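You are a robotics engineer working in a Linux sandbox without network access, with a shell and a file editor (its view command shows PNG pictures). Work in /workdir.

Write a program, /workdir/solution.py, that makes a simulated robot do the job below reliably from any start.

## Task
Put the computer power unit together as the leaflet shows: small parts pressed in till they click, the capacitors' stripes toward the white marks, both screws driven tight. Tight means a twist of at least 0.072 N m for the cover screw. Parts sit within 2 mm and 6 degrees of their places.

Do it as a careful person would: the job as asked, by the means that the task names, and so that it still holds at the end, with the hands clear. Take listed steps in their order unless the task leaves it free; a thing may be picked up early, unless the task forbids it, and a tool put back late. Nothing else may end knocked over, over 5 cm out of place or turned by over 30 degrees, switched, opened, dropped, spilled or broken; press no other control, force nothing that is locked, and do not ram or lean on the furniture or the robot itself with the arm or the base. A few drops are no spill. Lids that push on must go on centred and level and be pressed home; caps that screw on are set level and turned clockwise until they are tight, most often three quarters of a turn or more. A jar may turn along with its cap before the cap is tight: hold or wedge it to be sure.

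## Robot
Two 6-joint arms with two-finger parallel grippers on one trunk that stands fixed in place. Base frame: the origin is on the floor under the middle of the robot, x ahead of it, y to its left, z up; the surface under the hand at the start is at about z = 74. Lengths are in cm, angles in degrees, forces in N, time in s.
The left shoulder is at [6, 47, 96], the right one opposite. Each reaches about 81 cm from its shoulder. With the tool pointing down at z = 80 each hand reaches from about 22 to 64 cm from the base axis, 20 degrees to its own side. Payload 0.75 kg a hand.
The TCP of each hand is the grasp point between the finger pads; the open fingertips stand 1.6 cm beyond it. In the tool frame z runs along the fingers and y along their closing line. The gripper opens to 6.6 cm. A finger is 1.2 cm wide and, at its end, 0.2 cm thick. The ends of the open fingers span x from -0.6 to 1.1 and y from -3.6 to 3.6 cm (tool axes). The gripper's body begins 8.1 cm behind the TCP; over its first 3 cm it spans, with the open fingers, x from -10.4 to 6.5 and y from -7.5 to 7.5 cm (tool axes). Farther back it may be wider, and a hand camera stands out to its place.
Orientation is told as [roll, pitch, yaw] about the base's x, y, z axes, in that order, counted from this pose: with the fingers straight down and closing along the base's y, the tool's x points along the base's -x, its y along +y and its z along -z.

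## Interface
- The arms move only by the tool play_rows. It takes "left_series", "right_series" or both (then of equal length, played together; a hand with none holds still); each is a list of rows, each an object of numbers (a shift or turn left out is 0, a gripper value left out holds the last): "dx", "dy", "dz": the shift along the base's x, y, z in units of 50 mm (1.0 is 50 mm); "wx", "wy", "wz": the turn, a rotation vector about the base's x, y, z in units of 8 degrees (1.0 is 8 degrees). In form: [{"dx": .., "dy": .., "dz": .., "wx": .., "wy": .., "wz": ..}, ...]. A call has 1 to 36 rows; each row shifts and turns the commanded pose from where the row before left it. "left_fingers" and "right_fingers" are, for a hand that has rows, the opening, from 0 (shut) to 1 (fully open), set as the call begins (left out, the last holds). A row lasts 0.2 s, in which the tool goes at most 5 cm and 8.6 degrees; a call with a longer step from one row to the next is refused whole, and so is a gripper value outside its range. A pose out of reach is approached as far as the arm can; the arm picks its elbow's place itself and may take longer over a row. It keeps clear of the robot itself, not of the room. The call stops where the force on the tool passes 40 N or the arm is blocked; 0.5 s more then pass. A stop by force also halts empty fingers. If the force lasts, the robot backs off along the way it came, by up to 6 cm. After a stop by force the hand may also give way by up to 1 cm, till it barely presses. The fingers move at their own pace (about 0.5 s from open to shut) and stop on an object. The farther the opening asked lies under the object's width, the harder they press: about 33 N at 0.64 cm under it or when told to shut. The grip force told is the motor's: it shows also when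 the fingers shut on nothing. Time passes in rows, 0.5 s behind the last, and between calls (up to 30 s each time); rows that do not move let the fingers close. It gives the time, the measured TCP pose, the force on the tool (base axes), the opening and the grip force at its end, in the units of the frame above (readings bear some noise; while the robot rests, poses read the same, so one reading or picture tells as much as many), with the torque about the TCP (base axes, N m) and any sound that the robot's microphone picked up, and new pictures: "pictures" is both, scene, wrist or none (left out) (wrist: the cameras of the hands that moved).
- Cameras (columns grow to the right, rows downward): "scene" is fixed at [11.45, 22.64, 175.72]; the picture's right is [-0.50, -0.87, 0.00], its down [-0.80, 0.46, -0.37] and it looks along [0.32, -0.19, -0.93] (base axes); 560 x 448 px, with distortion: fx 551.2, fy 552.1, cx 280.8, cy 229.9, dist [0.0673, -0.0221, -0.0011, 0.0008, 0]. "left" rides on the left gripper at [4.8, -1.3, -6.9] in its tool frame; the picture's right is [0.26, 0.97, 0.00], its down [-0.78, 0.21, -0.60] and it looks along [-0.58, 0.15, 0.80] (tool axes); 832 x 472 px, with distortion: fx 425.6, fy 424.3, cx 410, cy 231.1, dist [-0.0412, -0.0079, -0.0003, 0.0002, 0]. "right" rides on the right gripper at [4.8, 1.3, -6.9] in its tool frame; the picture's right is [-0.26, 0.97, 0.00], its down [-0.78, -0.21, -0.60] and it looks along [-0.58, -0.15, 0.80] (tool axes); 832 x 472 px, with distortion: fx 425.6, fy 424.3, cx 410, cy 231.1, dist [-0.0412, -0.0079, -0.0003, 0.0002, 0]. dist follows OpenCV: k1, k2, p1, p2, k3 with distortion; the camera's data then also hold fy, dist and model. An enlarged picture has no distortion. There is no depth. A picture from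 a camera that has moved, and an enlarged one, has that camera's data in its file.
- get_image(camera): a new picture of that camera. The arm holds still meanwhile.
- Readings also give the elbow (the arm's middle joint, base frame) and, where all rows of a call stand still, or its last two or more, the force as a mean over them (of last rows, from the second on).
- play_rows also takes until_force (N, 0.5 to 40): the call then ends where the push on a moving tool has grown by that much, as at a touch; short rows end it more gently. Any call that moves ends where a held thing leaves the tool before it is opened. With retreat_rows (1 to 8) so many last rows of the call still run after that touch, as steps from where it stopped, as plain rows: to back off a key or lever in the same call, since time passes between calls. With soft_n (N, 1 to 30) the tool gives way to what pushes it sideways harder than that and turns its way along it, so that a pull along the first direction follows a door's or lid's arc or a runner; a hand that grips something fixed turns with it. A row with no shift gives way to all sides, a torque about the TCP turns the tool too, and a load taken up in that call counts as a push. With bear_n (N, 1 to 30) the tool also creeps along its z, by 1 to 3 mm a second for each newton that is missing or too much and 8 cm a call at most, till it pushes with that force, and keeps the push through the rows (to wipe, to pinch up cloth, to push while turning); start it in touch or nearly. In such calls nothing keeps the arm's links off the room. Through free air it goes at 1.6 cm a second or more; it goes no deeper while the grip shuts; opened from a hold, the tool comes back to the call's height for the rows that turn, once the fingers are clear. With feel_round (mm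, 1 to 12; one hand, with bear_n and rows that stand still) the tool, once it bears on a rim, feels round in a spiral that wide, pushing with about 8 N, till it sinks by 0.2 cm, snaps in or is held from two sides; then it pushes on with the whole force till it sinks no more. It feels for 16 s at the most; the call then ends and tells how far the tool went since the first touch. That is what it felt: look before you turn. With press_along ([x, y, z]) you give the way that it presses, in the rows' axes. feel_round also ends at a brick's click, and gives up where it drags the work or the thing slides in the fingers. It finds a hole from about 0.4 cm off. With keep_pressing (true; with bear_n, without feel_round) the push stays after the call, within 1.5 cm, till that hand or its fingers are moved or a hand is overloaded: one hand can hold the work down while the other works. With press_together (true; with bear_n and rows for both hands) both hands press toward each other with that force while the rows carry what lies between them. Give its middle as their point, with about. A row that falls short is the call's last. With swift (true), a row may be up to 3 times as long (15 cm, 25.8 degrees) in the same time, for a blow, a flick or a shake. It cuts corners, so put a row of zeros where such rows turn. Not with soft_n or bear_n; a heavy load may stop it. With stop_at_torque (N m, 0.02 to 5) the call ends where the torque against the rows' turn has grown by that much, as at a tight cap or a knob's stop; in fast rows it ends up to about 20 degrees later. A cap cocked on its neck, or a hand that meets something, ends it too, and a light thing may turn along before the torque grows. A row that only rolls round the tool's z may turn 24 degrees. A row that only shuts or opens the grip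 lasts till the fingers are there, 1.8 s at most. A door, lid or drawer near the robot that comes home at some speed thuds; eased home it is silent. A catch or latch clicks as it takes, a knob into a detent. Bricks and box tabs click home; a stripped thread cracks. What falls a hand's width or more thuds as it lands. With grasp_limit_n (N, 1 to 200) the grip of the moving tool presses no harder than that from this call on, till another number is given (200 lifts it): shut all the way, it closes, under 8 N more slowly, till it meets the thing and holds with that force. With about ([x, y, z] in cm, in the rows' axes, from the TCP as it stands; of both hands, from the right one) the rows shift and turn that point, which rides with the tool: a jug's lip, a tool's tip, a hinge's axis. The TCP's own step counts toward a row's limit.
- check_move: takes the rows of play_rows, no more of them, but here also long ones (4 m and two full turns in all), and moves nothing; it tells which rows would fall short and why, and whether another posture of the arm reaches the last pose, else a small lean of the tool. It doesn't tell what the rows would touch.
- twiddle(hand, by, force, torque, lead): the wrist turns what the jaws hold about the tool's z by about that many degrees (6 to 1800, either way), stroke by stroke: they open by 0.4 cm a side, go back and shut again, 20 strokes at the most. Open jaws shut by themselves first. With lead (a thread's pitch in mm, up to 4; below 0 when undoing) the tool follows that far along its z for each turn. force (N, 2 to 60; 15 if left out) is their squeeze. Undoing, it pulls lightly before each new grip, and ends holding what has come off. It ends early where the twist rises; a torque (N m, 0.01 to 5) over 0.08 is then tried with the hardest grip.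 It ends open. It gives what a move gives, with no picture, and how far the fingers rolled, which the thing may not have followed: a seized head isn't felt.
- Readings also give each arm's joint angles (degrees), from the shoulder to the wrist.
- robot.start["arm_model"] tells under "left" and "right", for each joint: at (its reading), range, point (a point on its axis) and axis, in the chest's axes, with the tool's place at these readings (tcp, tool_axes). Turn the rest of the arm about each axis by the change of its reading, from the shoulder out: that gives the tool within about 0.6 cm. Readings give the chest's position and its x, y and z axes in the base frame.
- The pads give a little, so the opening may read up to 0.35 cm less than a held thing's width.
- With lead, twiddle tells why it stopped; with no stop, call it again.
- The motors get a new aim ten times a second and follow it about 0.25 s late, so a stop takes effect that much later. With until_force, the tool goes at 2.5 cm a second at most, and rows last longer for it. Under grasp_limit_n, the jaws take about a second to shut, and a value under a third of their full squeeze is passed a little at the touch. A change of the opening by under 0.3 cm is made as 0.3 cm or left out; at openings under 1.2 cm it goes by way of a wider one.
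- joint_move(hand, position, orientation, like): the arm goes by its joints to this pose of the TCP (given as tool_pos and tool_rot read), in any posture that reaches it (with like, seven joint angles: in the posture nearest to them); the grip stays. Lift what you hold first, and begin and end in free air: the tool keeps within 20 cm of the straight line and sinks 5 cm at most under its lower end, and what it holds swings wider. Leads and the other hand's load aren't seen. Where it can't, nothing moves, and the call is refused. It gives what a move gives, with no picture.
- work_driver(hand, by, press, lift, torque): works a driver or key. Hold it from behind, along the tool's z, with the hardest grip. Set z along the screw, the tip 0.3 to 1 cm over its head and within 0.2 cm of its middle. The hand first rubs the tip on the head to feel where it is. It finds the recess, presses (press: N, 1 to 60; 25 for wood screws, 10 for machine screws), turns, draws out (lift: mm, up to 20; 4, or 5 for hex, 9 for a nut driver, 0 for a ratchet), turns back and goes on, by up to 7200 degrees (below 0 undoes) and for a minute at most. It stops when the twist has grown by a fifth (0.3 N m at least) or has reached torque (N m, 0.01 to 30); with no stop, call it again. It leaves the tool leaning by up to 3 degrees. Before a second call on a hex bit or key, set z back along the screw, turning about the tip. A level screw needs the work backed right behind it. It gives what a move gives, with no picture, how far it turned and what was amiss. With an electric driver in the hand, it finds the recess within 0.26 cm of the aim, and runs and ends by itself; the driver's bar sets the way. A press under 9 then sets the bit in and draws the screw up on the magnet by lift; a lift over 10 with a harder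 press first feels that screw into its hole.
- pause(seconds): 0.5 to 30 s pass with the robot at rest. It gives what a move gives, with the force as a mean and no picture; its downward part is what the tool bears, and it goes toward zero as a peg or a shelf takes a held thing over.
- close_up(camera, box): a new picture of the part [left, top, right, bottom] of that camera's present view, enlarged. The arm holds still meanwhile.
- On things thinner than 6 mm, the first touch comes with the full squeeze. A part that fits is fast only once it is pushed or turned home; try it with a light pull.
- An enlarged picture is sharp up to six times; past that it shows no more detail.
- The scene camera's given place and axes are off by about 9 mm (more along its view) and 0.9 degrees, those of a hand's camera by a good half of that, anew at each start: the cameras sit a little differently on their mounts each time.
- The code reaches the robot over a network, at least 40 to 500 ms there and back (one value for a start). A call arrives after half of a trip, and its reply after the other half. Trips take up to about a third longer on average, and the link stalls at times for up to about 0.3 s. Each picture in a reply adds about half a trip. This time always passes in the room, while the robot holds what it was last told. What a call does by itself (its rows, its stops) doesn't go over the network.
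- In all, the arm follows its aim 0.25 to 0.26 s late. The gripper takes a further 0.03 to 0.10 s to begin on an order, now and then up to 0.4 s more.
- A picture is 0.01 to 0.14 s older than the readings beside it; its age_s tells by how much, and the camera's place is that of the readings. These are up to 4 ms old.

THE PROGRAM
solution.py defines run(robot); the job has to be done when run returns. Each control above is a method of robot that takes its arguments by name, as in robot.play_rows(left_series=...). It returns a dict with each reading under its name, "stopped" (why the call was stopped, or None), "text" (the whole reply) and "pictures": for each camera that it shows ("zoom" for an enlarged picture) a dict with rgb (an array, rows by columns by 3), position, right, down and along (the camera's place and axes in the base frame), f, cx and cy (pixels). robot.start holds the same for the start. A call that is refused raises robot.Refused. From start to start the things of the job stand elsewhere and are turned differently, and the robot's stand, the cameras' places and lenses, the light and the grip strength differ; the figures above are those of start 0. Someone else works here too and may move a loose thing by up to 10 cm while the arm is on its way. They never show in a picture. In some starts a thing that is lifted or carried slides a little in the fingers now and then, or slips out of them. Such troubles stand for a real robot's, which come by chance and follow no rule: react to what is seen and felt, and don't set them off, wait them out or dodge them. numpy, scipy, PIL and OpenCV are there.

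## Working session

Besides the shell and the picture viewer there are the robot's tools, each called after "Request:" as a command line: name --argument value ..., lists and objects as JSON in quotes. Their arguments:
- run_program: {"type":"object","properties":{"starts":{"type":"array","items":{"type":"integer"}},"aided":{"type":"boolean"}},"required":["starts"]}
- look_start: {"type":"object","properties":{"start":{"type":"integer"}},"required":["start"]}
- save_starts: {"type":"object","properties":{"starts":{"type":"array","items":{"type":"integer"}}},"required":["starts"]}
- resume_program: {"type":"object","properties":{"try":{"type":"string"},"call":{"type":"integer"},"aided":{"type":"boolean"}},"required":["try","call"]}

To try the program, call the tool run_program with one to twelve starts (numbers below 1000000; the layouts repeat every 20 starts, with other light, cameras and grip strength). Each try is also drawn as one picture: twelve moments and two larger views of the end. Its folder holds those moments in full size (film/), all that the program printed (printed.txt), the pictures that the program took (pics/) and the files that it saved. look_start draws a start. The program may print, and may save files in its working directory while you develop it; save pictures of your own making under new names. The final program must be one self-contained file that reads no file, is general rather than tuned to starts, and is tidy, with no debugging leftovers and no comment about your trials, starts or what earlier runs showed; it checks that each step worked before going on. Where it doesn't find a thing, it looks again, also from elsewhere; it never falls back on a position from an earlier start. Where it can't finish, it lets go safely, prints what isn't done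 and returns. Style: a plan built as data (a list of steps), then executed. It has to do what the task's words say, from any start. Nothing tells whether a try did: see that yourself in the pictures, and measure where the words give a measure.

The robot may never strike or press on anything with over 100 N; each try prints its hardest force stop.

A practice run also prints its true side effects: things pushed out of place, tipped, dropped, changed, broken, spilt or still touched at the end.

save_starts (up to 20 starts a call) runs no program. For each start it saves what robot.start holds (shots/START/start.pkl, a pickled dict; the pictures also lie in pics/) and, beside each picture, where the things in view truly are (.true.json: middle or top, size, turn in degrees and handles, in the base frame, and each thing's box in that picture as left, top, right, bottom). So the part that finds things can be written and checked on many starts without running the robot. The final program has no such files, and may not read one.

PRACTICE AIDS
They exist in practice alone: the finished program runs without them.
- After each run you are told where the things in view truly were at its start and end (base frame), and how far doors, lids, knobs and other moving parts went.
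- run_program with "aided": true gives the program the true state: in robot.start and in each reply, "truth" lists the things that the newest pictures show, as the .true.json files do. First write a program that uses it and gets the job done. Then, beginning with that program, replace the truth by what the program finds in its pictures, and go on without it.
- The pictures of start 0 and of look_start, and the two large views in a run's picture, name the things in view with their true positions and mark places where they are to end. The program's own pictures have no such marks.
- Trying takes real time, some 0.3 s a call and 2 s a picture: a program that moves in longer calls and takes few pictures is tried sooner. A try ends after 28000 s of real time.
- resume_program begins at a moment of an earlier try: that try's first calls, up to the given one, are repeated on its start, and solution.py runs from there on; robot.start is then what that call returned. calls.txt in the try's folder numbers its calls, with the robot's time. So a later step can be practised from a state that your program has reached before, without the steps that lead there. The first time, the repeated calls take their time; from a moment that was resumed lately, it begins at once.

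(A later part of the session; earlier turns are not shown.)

View /workdir/v/a.png

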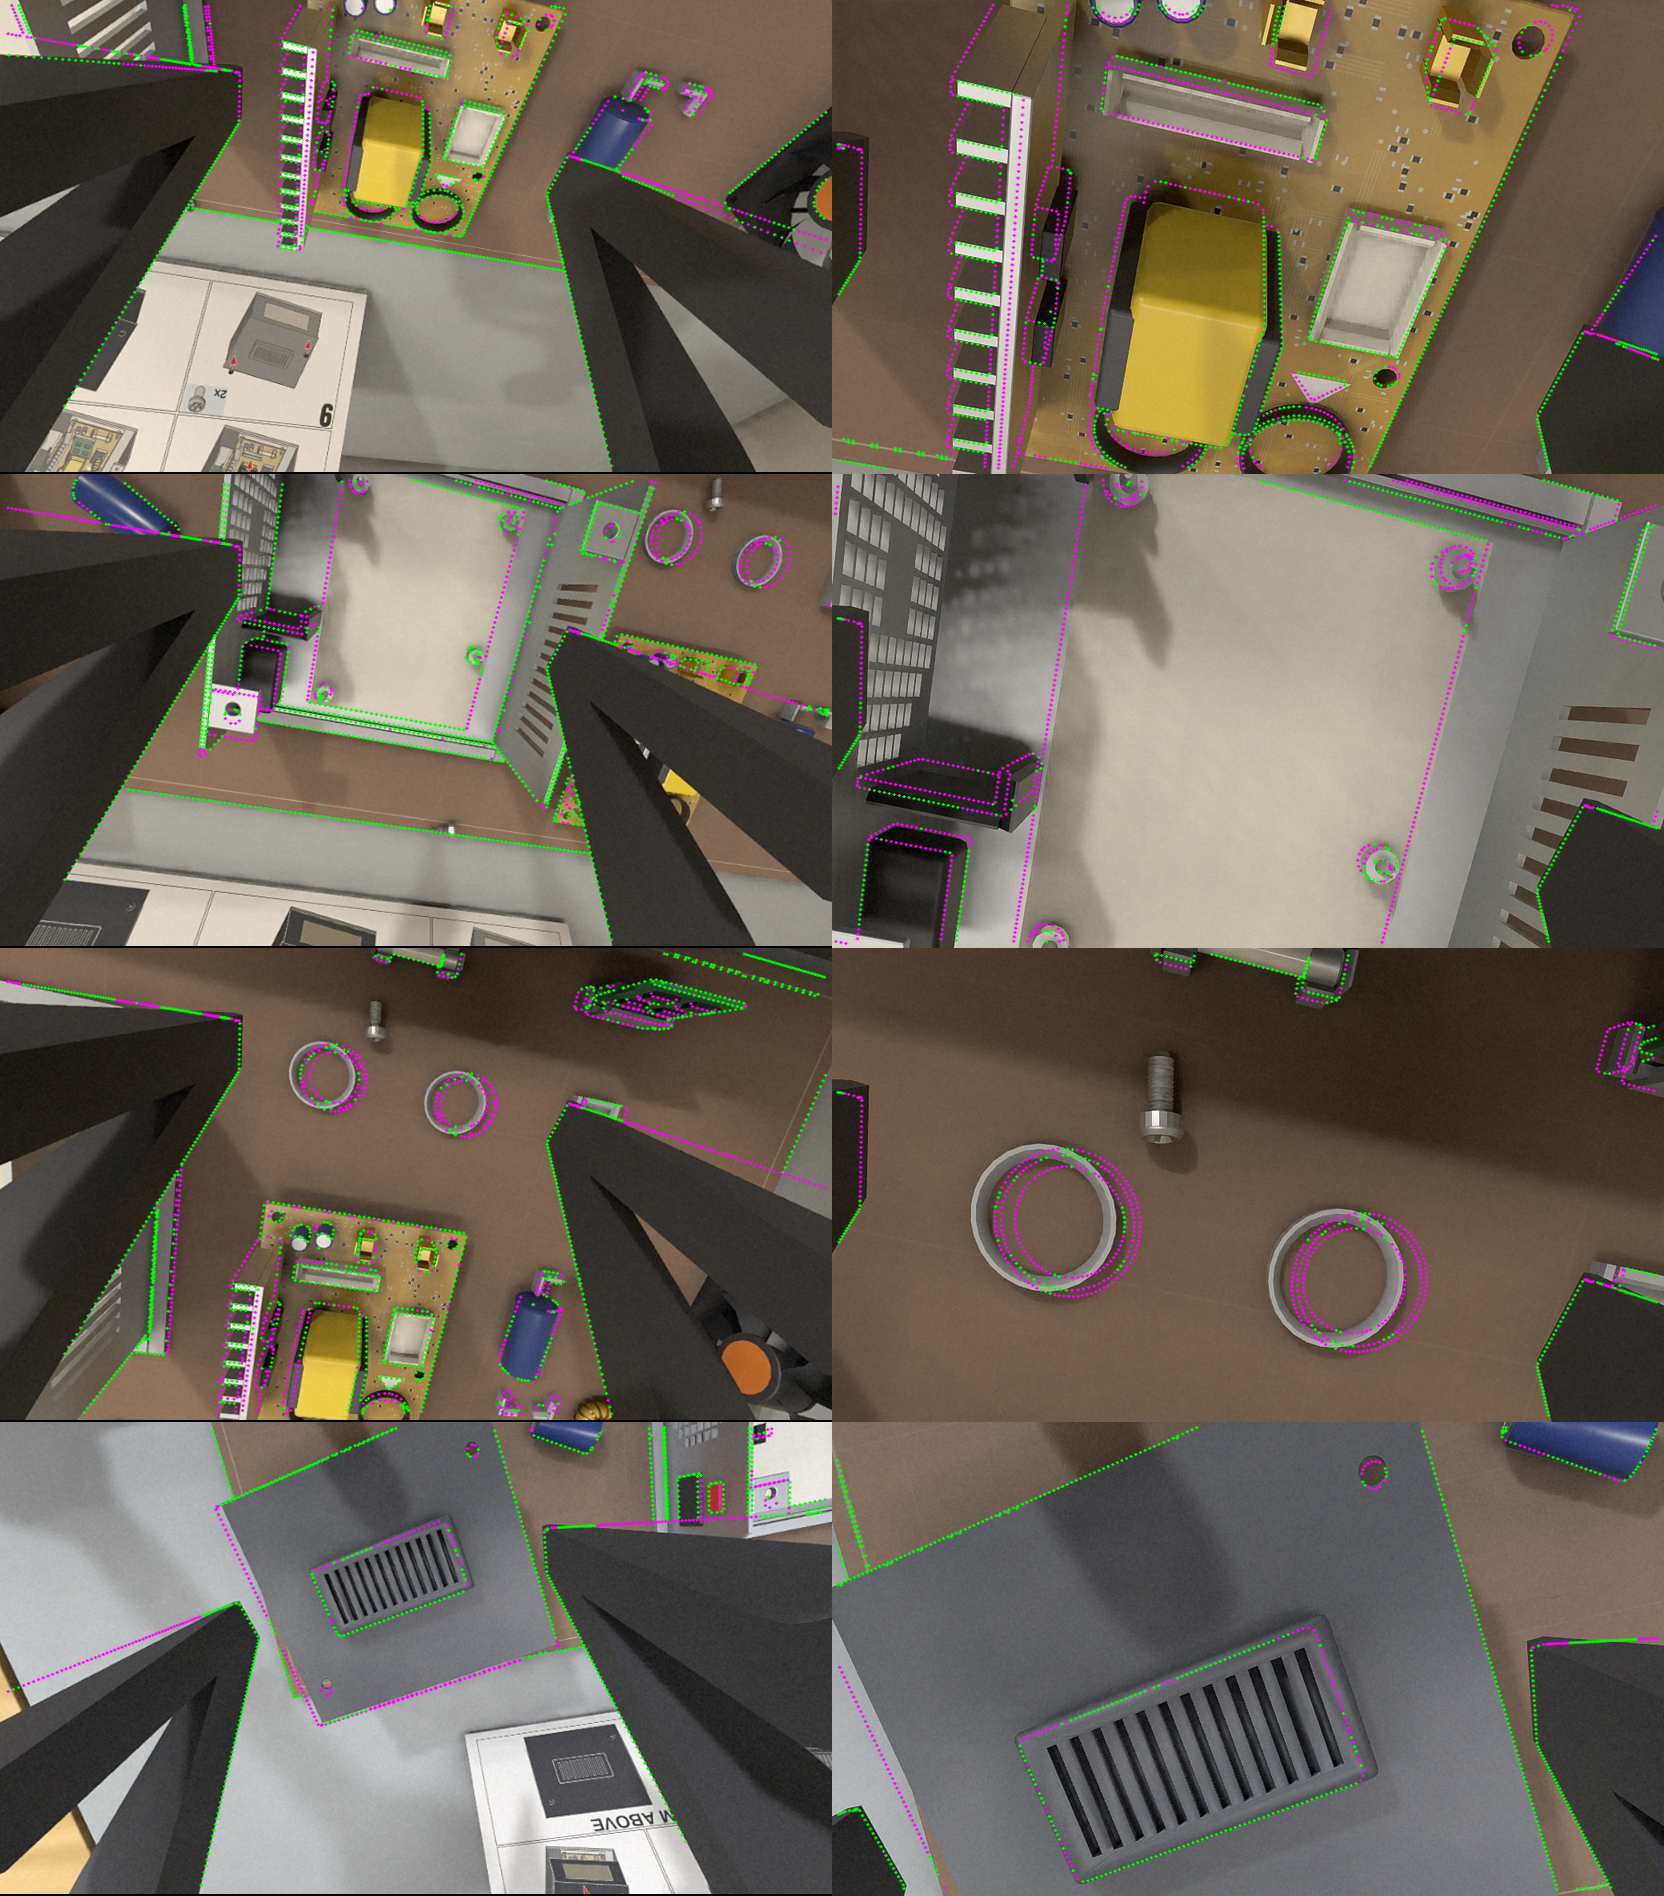

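```bash
cd /workdir && ls -la . src dev && wc -l src/*.py
```

```text
.:
total 64
drwxr-xr-x  9 agent agent 4096 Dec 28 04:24 .
drwxr-xr-x 22 root  root  4096 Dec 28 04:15 ..
-rw-r--r--  1 agent agent  358 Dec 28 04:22 build.py
drwxr-xr-x  2 agent agent 4096 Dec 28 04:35 dev
-rw-r--r--  1 agent agent  952 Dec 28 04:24 lv.py
-rw-r--r--  1 agent agent  519 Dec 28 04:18 mont.py
drwxr-xr-x  2 agent agent 4096 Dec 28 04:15 pics
drwxr-xr-x 11 agent agent 4096 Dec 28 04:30 runs
drwxr-xr-x 22 agent agent 4096 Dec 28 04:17 shots
-rw-r--r--  1 agent agent 7621 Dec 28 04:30 solution.py
drwxr-xr-x  2 agent agent 4096 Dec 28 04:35 src
drwxr-xr-x  3 agent agent 4096 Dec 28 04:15 start0
-rw-r--r--  1 agent agent  602 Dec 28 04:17 tab.py
drwxr-xr-x  2 agent agent 4096 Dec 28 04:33 v

dev:
total 56
drwxr-xr-x 2 agent agent 4096 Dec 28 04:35 .
drwxr-xr-x 9 agent agent 4096 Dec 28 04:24 ..
-rw-r--r-- 1 agent agent 1418 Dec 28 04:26 C0.pkl
-rw-r--r-- 1 agent agent 3807 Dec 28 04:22 collect1.py
-rw-r--r-- 1 agent agent 1621 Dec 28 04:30 collect2.py
-rw-r--r-- 1 agent agent 1412 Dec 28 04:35 data1.py
-rw-r--r-- 1 agent agent 1947 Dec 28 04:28 devlib.py
-rw-r--r-- 1 agent agent  532 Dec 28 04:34 env.py
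-rw-r--r-- 1 agent agent  457 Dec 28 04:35 mounts1.pkl
-rw-r--r-- 1 agent agent 1398 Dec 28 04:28 ortho.py
-rw-r--r-- 1 agent agent 3916 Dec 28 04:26 pnp0.py
-rw-r--r-- 1 agent agent  278 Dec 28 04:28 scenecam1.pkl
-rw-r--r-- 1 agent agent 7898 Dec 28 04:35 tools006.pkl

src:
total 48
drwxr-xr-x 2 agent agent  4096 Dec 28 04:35 .
drwxr-xr-x 9 agent agent  4096 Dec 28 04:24 ..
-rw-r--r-- 1 agent agent  4049 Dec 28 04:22 a_geom.py
-rw-r--r-- 1 agent agent  4705 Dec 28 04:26 b_mesh.py
-rw-r--r-- 1 agent agent  6809 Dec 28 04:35 c_models.py
-rw-r--r-- 1 agent agent 18899 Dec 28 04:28 d_vision.py
  125 src/a_geom.py
  102 src/b_mesh.py
  129 src/c_models.py
  345 src/d_vision.py
  701 total
```

```bash
cd /workdir && cat src/a_geom.py src/b_mesh.py
```

```text
import math

import cv2
import numpy as np
from scipy.spatial.transform import Rotation

# ---------------------------------------------------------------- geometry
# Lengths are in cm and angles in degrees; a pose is a 4 x 4 matrix.

X, Y, Z = np.eye(3)


def turn(vector):
    """Rotation matrix of a rotation vector."""
    return cv2.Rodrigues(np.radians(np.asarray(vector, float)))[0]


def turn_vector(matrix):
    return Rotation.from_matrix(matrix[:3, :3]).as_rotvec(degrees=True)


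def pose(position=(0, 0, 0), rotation=None):
    result = np.eye(4)
    result[:3, 3] = position
    if rotation is not None:
        result[:3, :3] = rotation
    return result


def inverse(p):
    return pose(-p[:3, :3].T @ p[:3, 3], p[:3, :3].T)


def carry(p, points):
    return np.asarray(points, float) @ p[:3, :3].T + p[:3, 3]


def shifted(p, shift):
    return pose(p[:3, 3] + shift, p[:3, :3])


def nudged(p, step):
    """The pose shifted by step[:3] and turned about its own origin by step[3:]."""
    return pose(p[:3, 3] + step[:3], turn(step[3:]) @ p[:3, :3])


def gap(a, b):
    """The step that takes pose a to pose b."""
    return np.r_[b[:3, 3] - a[:3, 3], turn_vector(b[:3, :3] @ a[:3, :3].T)]


def norm(vector):
    return float(np.linalg.norm(vector))


def unit(vector):
    return np.asarray(vector, float) / max(norm(vector), 1e-12)


def wrapped(angle):
    return (angle + 180.0) % 360.0 - 180.0


def heading(vector):
    return math.degrees(math.atan2(vector[1], vector[0]))


DOWN = turn(180 * Y)


def tool_rotation(yaw, lean=0.0, roll=0.0):
    """Fingers down, turned by yaw; a lean over 0 lowers the camera's side."""
    return turn(yaw * Z) @ turn(-lean * Y) @ turn(roll * X) @ DOWN


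# ---------------------------------------------------------------- kinematics

UPPER_ARM, UPPER_ARM_BEND, FOREARM, HAND = 30.585, 11.227, 30.0, 19.97
JOINT_LOW = np.array([-175.0, -104.0, 2.0, -175.0, -105.0, -175.0])
JOINT_HIGH = np.array([175.0, 70.0, 178.0, 175.0, 126.0, 175.0])


class Kinematics:
    """Joint angles to tool pose and back, for one arm."""

    def __init__(self, shoulder, sense):
        self.shoulder = np.asarray(shoulder, float)
        self.sense = sense

    def chain(self, q):
        """The tool pose, and the point and axis of each joint."""
        s = self.sense
        base = turn(s * q[0] * Z)
        elbow = self.shoulder + UPPER_ARM * base @ turn((q[1] + UPPER_ARM_BEND) * Y)[:, 2]
        fore = base @ turn((q[1] + q[2]) * Y) @ turn(s * q[3] * Z)
        wrist = elbow + FOREARM * fore[:, 2]
        tool = fore @ turn(q[4] * Y) @ turn(s * q[5] * Z)
        points = np.array([self.shoulder, self.shoulder, elbow, wrist, wrist, wrist])
        axes = np.array([s * Z, base[:, 1], base[:, 1], s * fore[:, 2], fore[:, 1], s * tool[:, 2]])
        return pose(wrist + HAND * tool[:, 2], tool), points, axes

    def forward(self, q):
        return self.chain(q)[0]

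    def jacobian(self, q):
        tool, points, axes = self.chain(q)
        return np.vstack([np.radians(np.cross(axes, tool[:3, 3] - points)).T, axes.T])

    def backward(self, tool):
        """Joint angles with the elbow up, or None where the pose is out of reach."""
        s = self.sense
        wrist = tool[:3, 3] - HAND * tool[:3, 2] - self.shoulder
        reach = norm(wrist)
        if not 8.0 < reach < UPPER_ARM + FOREARM:
            return None
        swing = heading(wrist)
        slope = math.degrees(math.acos(wrist[2] / reach))
        upper = slope - math.degrees(math.acos((UPPER_ARM**2 + reach**2 - FOREARM**2) / (2 * UPPER_ARM * reach)))
        lower = slope + math.degrees(math.acos((FOREARM**2 + reach**2 - UPPER_ARM**2) / (2 * FOREARM * reach)))
        rest = (turn(swing * Z) @ turn(lower * Y)).T @ tool[:3, :3]
        bend = math.degrees(math.acos(min(1.0, max(-1.0, rest[2, 2]))))
        twist = heading(rest[:2, 2])
        roll = heading((-rest[2, 0], rest[2, 1]))
        upper -= UPPER_ARM_BEND
        return np.array([s * swing, upper, lower - upper, s * twist, bend, s * roll])
from scipy.spatial import ConvexHull

# ---------------------------------------------------------------- shapes
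# A solid is (vertices, triangles, paint). A paint is a colour and whether it
# looks alike in every light, which bare metal does not.

PAINTS = {
    'brown': (105, 72, 54, True), 'grey': (160, 160, 160, True), 'black': (30, 30, 31, True),
    'slate': (62, 62, 66, True), 'ochre': (160, 115, 45, True), 'yellow': (205, 170, 30, True),
    'ivory': (205, 200, 182, True), 'white': (215, 215, 215, True), 'blue': (28, 38, 95, True),
    'green': (40, 95, 50, True), 'orange': (215, 105, 45, True), 'red': (170, 35, 30, True),
    'copper': (175, 115, 35, True), 'line': (140, 110, 90, True), 'table': (140, 140, 138, False),
    'steel': (150, 150, 150, False), 'brass': (170, 125, 40, False), 'hole': (60, 55, 50, False),
}


def hull(points, paint):
    points = np.asarray(points, float)
    shell = ConvexHull(points)
    faces = shell.simplices.copy()
    a, b, c = (points[faces[:, k]] for k in range(3))
    inward = np.einsum('ij,ij->i', np.cross(b - a, c - a), shell.equations[:, :3]) < 0
    faces[inward] = faces[inward, ::-1]
    return [(points, faces, paint)]


def corners(xs, ys, zs):
    return np.array([(x, y, z) for x in xs for y in ys for z in zs], float)


def box(xs, ys, zs, paint):
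    return hull(corners(xs, ys, zs), paint)


def rounded_box(xs, ys, zs, radius, paint):
    spans = np.array([xs, ys, zs], float)
    core = corners(*(spans + [radius, -radius]))
    fan = np.array([X, Y, Z, unit(X + Y), unit(X + Z), unit(Y + Z), unit(X + Y + Z)])
    return hull(np.vstack([c + radius * fan * s for c, s in zip(core, corners(*[(-1, 1)] * 3))]), paint)


def lathe(profile, paint, at=(0, 0, 0), sides=24):
    """A turned shape; its (radius, z) profile runs outward along the bottom, then up."""
    angles = np.arange(sides) * 2 * np.pi / sides
    points = np.array([(r * np.cos(a), r * np.sin(a), z) for r, z in profile for a in angles])
    faces = []
    for level in range(len(profile) - 1):
        for k in range(sides):
            a, b = level * sides + k, level * sides + (k + 1) % sides
            if profile[level][0] > 0:
                faces.append((a, b, b + sides))
            if profile[level + 1][0] > 0:
                faces.append((a, b + sides, a + sides))
    return [(points + at, np.array(faces), paint)]


def post(x, y, radius, zs, paint, sides=24):
    return lathe([(0, zs[0]), (radius, zs[0]), (radius, zs[1]), (0, zs[1])], paint, (x, y, 0), sides)


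def patch(points, paint):
    """A flat convex mark, seen from the side on which its points run anticlockwise."""
    return [(np.asarray(points, float), np.array([(0, k, k + 1) for k in range(1, len(points) - 1)]), paint)]


def dot(x, y, z, radius, paint):
    angles = np.arange(20) * np.pi / 10
    return patch(np.c_[x + radius * np.cos(angles), y + radius * np.sin(angles), np.full(20, z)], paint)


def placed(solids, position=(0, 0, 0), rotation=(0, 0, 0)):
    where = pose(position, turn(rotation))
    return [(carry(where, points), faces, paint) for points, faces, paint in solids]


def twice(solids):
    """The solids, and a copy turned half round the z axis."""
    return solids + placed(solids, rotation=180 * Z)


class Mesh:
    """Solids joined into arrays, with the two faces that meet at each edge."""

    def __init__(self, solids):
        starts = np.cumsum([0] + [len(s[0]) for s in solids])
        self.points = np.vstack([s[0] for s in solids])
        self.faces = np.vstack([s[1] + start for s, start in zip(solids, starts)])
        self.paint = np.concatenate([[list(PAINTS).index(s[2])] * len(s[1]) for s in solids])
        a, b, c = (self.points[self.faces[:, k]] for k in range(3))
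        normals = np.cross(b - a, c - a)
        self.normals = normals / np.maximum(np.linalg.norm(normals, axis=1, keepdims=True), 1e-12)
        pairs = np.sort(np.vstack([self.faces[:, [0, 1]], self.faces[:, [1, 2]], self.faces[:, [2, 0]]]), axis=1)
        owners = np.tile(np.arange(len(self.faces)), 3)
        edges, first, counts = np.unique(pairs, axis=0, return_index=True, return_counts=True)
        last = len(pairs) - 1 - np.unique(pairs[::-1], axis=0, return_index=True)[1]
        sides = np.c_[owners[first], owners[last]]
        flatness = np.einsum('ij,ij->i', self.normals[sides[:, 0]], self.normals[sides[:, 1]])
        keep = (counts == 1) | (flatness < 0.9999)
        self.edges, self.sides = edges[keep], sides[keep]
        self.sharp = ((counts == 1) | (flatness < 0.66))[keep]
        self.middle = (self.points.min(0) + self.points.max(0)) / 2
        self.radius = float(np.linalg.norm(self.points - self.middle, axis=1).max())
```

```bash
cd /workdir && cat src/c_models.py
```

```text
# ---------------------------------------------------------------- the kit
# The world's origin is the middle of the work board's top, with x away from the
# robot. Each part is drawn as it stands in the finished unit.


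def tapered(x, y, foot, top, zs, paint):
    """A block whose half sizes go from foot to top."""
    return hull(np.vstack([corners((x - a, x + a), (y - b, y + b), [z]) for (a, b), z in zip((foot, top), zs)]), paint)


def flared_ring(x, y, inner, outer, height, paint):
    profile = [(outer[0], 0), (outer[1], height), (inner[1], height), (inner[0], 0)]
    return lathe(profile, paint, (x, y, 0))


def bench_solids():
    solids = box((-15.0, 15.0), (-38.0, 38.0), (-1.2, 0), 'brown')
    solids += twice(patch(corners((14.15, 14.25), (-36, 36), [0.01])[[0, 2, 3, 1]], 'line')
                    + patch(corners((-13, 13), (37.15, 37.25), [0.01])[[0, 2, 3, 1]], 'line'))
    fence = box((7.3, 8.1), (-7.6, 7.6), (0, 0.3), 'grey') + box((-8.1, 8.1), (7.6, 8.4), (0, 0.3), 'grey')
    solids += placed(twice(fence), (1, 0, 0))
    for y in (14.5, 20.5):
        solids += flared_ring(-6.0, y, (1.1, 1.3), (1.3, 1.42), 0.5, 'grey')
    solids += tapered(-6.0, 27.0, (1.3, 0.9), (1.42, 1.05), (0, 0.6), 'grey')
    bracket = box((4.05, 4.35), (0.6, 1.6), (0, 0.6), 'grey') + box((3.3, 4.35), (1.3, 1.6), (0, 0.6), 'grey')
    solids += placed(twice(bracket + [(p * (1, -1, 1), f[:, ::-1], c) for p, f, c in bracket]), (6.0, 28.3, 0))
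    for y in (-13.5, -18.5):
        solids += lathe([(0.62, 0), (0.62, 1.0), (0.25, 1.0), (0.22, 0.1)], 'grey', (-9.0, y, 0))
    solids += lathe([(1.15, 0), (1.15, 7.5), (0.65, 7.5), (0.6, 0.1)], 'grey', (-9.0, -31.0, 0))
    solids += placed(twice(tapered(0, 1.35, (0.4, 0.3), (0.55, 0.35), (0, 1.3), 'steel')), (-11.5, 17, 0))
    solids += placed(twice(box((0.15, 0.5), (-1.5, 1.5), (0, 1.5), 'grey')
                           + box((-0.4, 0.4), (1.85, 2.1), (0, 0.9), 'grey')), (-11.5, 26.5, 0))
    return solids


def case_solids():
    solids = box((-7.0, 7.0), (-7.5, 7.5), (0, 0.15), 'steel')
    solids += twice(box((-7.0, 7.0), (7.35, 7.5), (0, 8.3), 'steel'))
    solids += patch(corners((-6.5, 6.5), (-4.4, 5.45), [0.18])[[0, 2, 3, 1]], 'ivory')
    for x, y in BOARD_HOLES:
        solids += lathe([(0.45, 0.15), (0.45, 0.9), (0.17, 0.9), (0.17, 1.5), (0, 1.8)], 'white', (x, y + 0.55, 0), 16)
    for x, y, reach in ((-4.7, 6.5, 0.9), (5.1, -6.4, 0.9)):
        solids += box((x - reach, x + reach), (y - reach, y + reach), (8.05, 8.3), 'steel') + dot(x, y, 8.31, 0.3, 'hole')
    solids += box((-6.9, -6.7), (-7.35, -4.5), (0.15, 5.5), 'black') + box((-6.7, -6.0), (-4.7, -4.5), (0.15, 5.5), 'black')
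    solids += box((1.6, 1.8), (-7.35, -4.5), (0.15, 5.5), 'black') + box((0.9, 1.6), (-4.7, -4.5), (0.15, 5.5), 'black')
    solids += box((3.0, 6.0), (-7.35, -5.6), (2.0, 4.2), 'black') + box((3.0, 6.0), (-7.7, -7.5), (2.0, 4.2), 'black')
    return solids + box((3.7, 5.3), (-7.7, -7.5), (5.3, 6.3), 'red')


def board_solids():
    solids = box((-6.2, 6.2), (-4.65, 4.65), (-0.16, 0), 'ochre')
    for x, y in BOARD_HOLES:
        solids += dot(x, y, 0.01, 0.28, 'hole')
    for y in (2.67, -0.87):
        solids += patch([(2.88, y, 0.01), (2.15, y + 0.7, 0.01), (2.15, y - 0.7, 0.01)], 'white')
        solids += flared_ring(4.35, y, (1.1, 1.28), (1.25, 1.4), 0.5, 'black')
    solids += tapered(-0.6, 2.93, (1.3, 0.88), (1.42, 0.98), (0, 0.62), 'ivory')
    solids += tapered(-3.42, -0.97, (0.3, 1.85), (0.4, 1.92), (0, 0.7), 'ivory')
    solids += placed(twice(tapered(0, 1.35, (0.4, 0.3), (0.55, 0.35), (0, 1.3), 'brass')), (-5.2, 1.4, 0))
    solids += rounded_box((-1.7, 1.3), (-1.9, 0.4), (0, 4.05), 0.2, 'yellow')
    solids += rounded_box((-1.25, 0.95), (-2.25, 0.8), (0, 3.9), 0.12, 'slate')
    solids += box((-4.6, 4.6), (-3.95, -3.7), (0, 4.25), 'steel')
    for x in np.linspace(-4.5, 4.5, 12):
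        solids += box((x - 0.1, x + 0.1), (-4.65, -3.95), (0, 4.25), 'steel')
    for x in (-1.2, 1.2):
        solids += box((x - 0.5, x + 0.5), (-3.7, -3.3), (0.5, 2.0), 'black')
    for x, y in ((-5.33, -1.88), (-5.04, -2.88)):
        solids += post(x, y, 0.4, (0, 1.1), 'blue', 16) + dot(x, y, 1.11, 0.32, 'steel')
    return solids


def fuse_solids():
    end = post(0, 0, 0.32, (1.0, 1.6), 'steel', 16)
    solids = post(0, 0, 0.29, (-1.0, 1.0), 'ivory', 16) + end + placed(end, rotation=180 * X)
    return placed(solids, rotation=90 * X)


def choke_solids():
    angles = np.linspace(-np.pi, np.pi, 11)
    ring = lathe([(0.85 + 0.5 * np.cos(a), 0.55 * np.sin(a)) for a in angles], 'copper', sides=20)
    return box((-1.1, 1.1), (-0.7, 0.7), (0, 0.6), 'black') + placed(ring, (0, 0, 1.95), 90 * X)


def card_solids():
    solids = box((-0.08, 0.08), (-1.8, 1.8), (0.7, 4.6), 'green') + box((-0.08, 0.08), (-1.6, 1.6), (0, 0.7), 'brass')
    for y in (-0.8, 0.8):
        for z in (2.0, 3.5):
            solids += box((-0.25, 0.25), (y - 0.5, y + 0.5), (z - 0.4, z + 0.4), 'black')
    return solids


def capacitor_solids():
    profile = [(0, 0), (0.97, 0), (1.05, 0.08), (1.05, 3.92), (0.97, 4.0), (0, 4.0)]
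    return lathe(profile, 'blue', sides=32) + dot(0, 0, 4.01, 0.8, 'steel')


def fan_solids():
    outline = [(sx * (3.6 + 0.4 * np.cos(a)), y, 4.0 + sz * (3.6 + 0.4 * np.sin(a)))
               for sx in (-1, 1) for sz in (-1, 1) for a in np.linspace(0, np.pi / 2, 5) for y in (-1.25, 1.25)]
    return hull(outline, 'black') + placed(dot(0, 0, 1.26, 1.2, 'orange'), (0, 0, 4.0), -90 * X)


def cover_solids():
    solids = box((-7.2, 7.2), (-7.85, 7.85), (8.05, 8.2), 'slate')
    side = box((7.05, 7.2), (-7.85, 7.85), (0, 8.05), 'slate')
    side += patch([(7.21, -5.0, 2.0), (7.21, 5.0, 2.0), (7.21, 5.0, 6.0), (7.21, -5.0, 6.0)], 'white')
    solids += twice(side) + rounded_box((-2.0, 2.0), (-4.0, 4.0), (8.0, 9.2), 0.2, 'slate')
    return solids + dot(-4.7, 6.5, 8.21, 0.3, 'hole') + dot(5.1, -6.4, 8.21, 0.3, 'hole')


def screw_solids():
    return lathe([(0, 0), (0.2, 0), (0.25, 0.08), (0.25, 1.15), (0.45, 1.15), (0.45, 1.5), (0.35, 1.6), (0, 1.6)], 'steel')


def driver_solids():
    solids = lathe([(0, 0), (0.3, 0.8), (0.3, 10.0)], 'steel', sides=12)
    solids += lathe([(0, 10.0), (0.9, 10.0), (1.2, 10.8), (1.05, 11.8)], 'orange')
    solids += lathe([(1.05, 11.8), (1.2, 13.0), (1.5, 15.5), (1.5, 18.0)], 'black')
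    return solids + lathe([(1.5, 18.0), (1.55, 19.0), (1.35, 19.9), (0.8, 20.3), (0, 20.4)], 'orange')


def finger_solids():
    """The finger on the tool's +y side, with its tip on the plane y = 0."""
    tip = corners((-0.2, 0.8), (0, 0.13), [1.6])
    root = [(-1.9, 0.5, -3.6), (2.5, 0.5, -3.6), (-1.9, 2.7, -3.6), (2.5, 2.7, -3.6)]
    return hull(np.vstack([tip, root]), 'black')


BOARD_HOLES = [(-5.65, 4.1), (-5.65, -4.1), (1.8, 4.1), (5.65, -4.1)]
```

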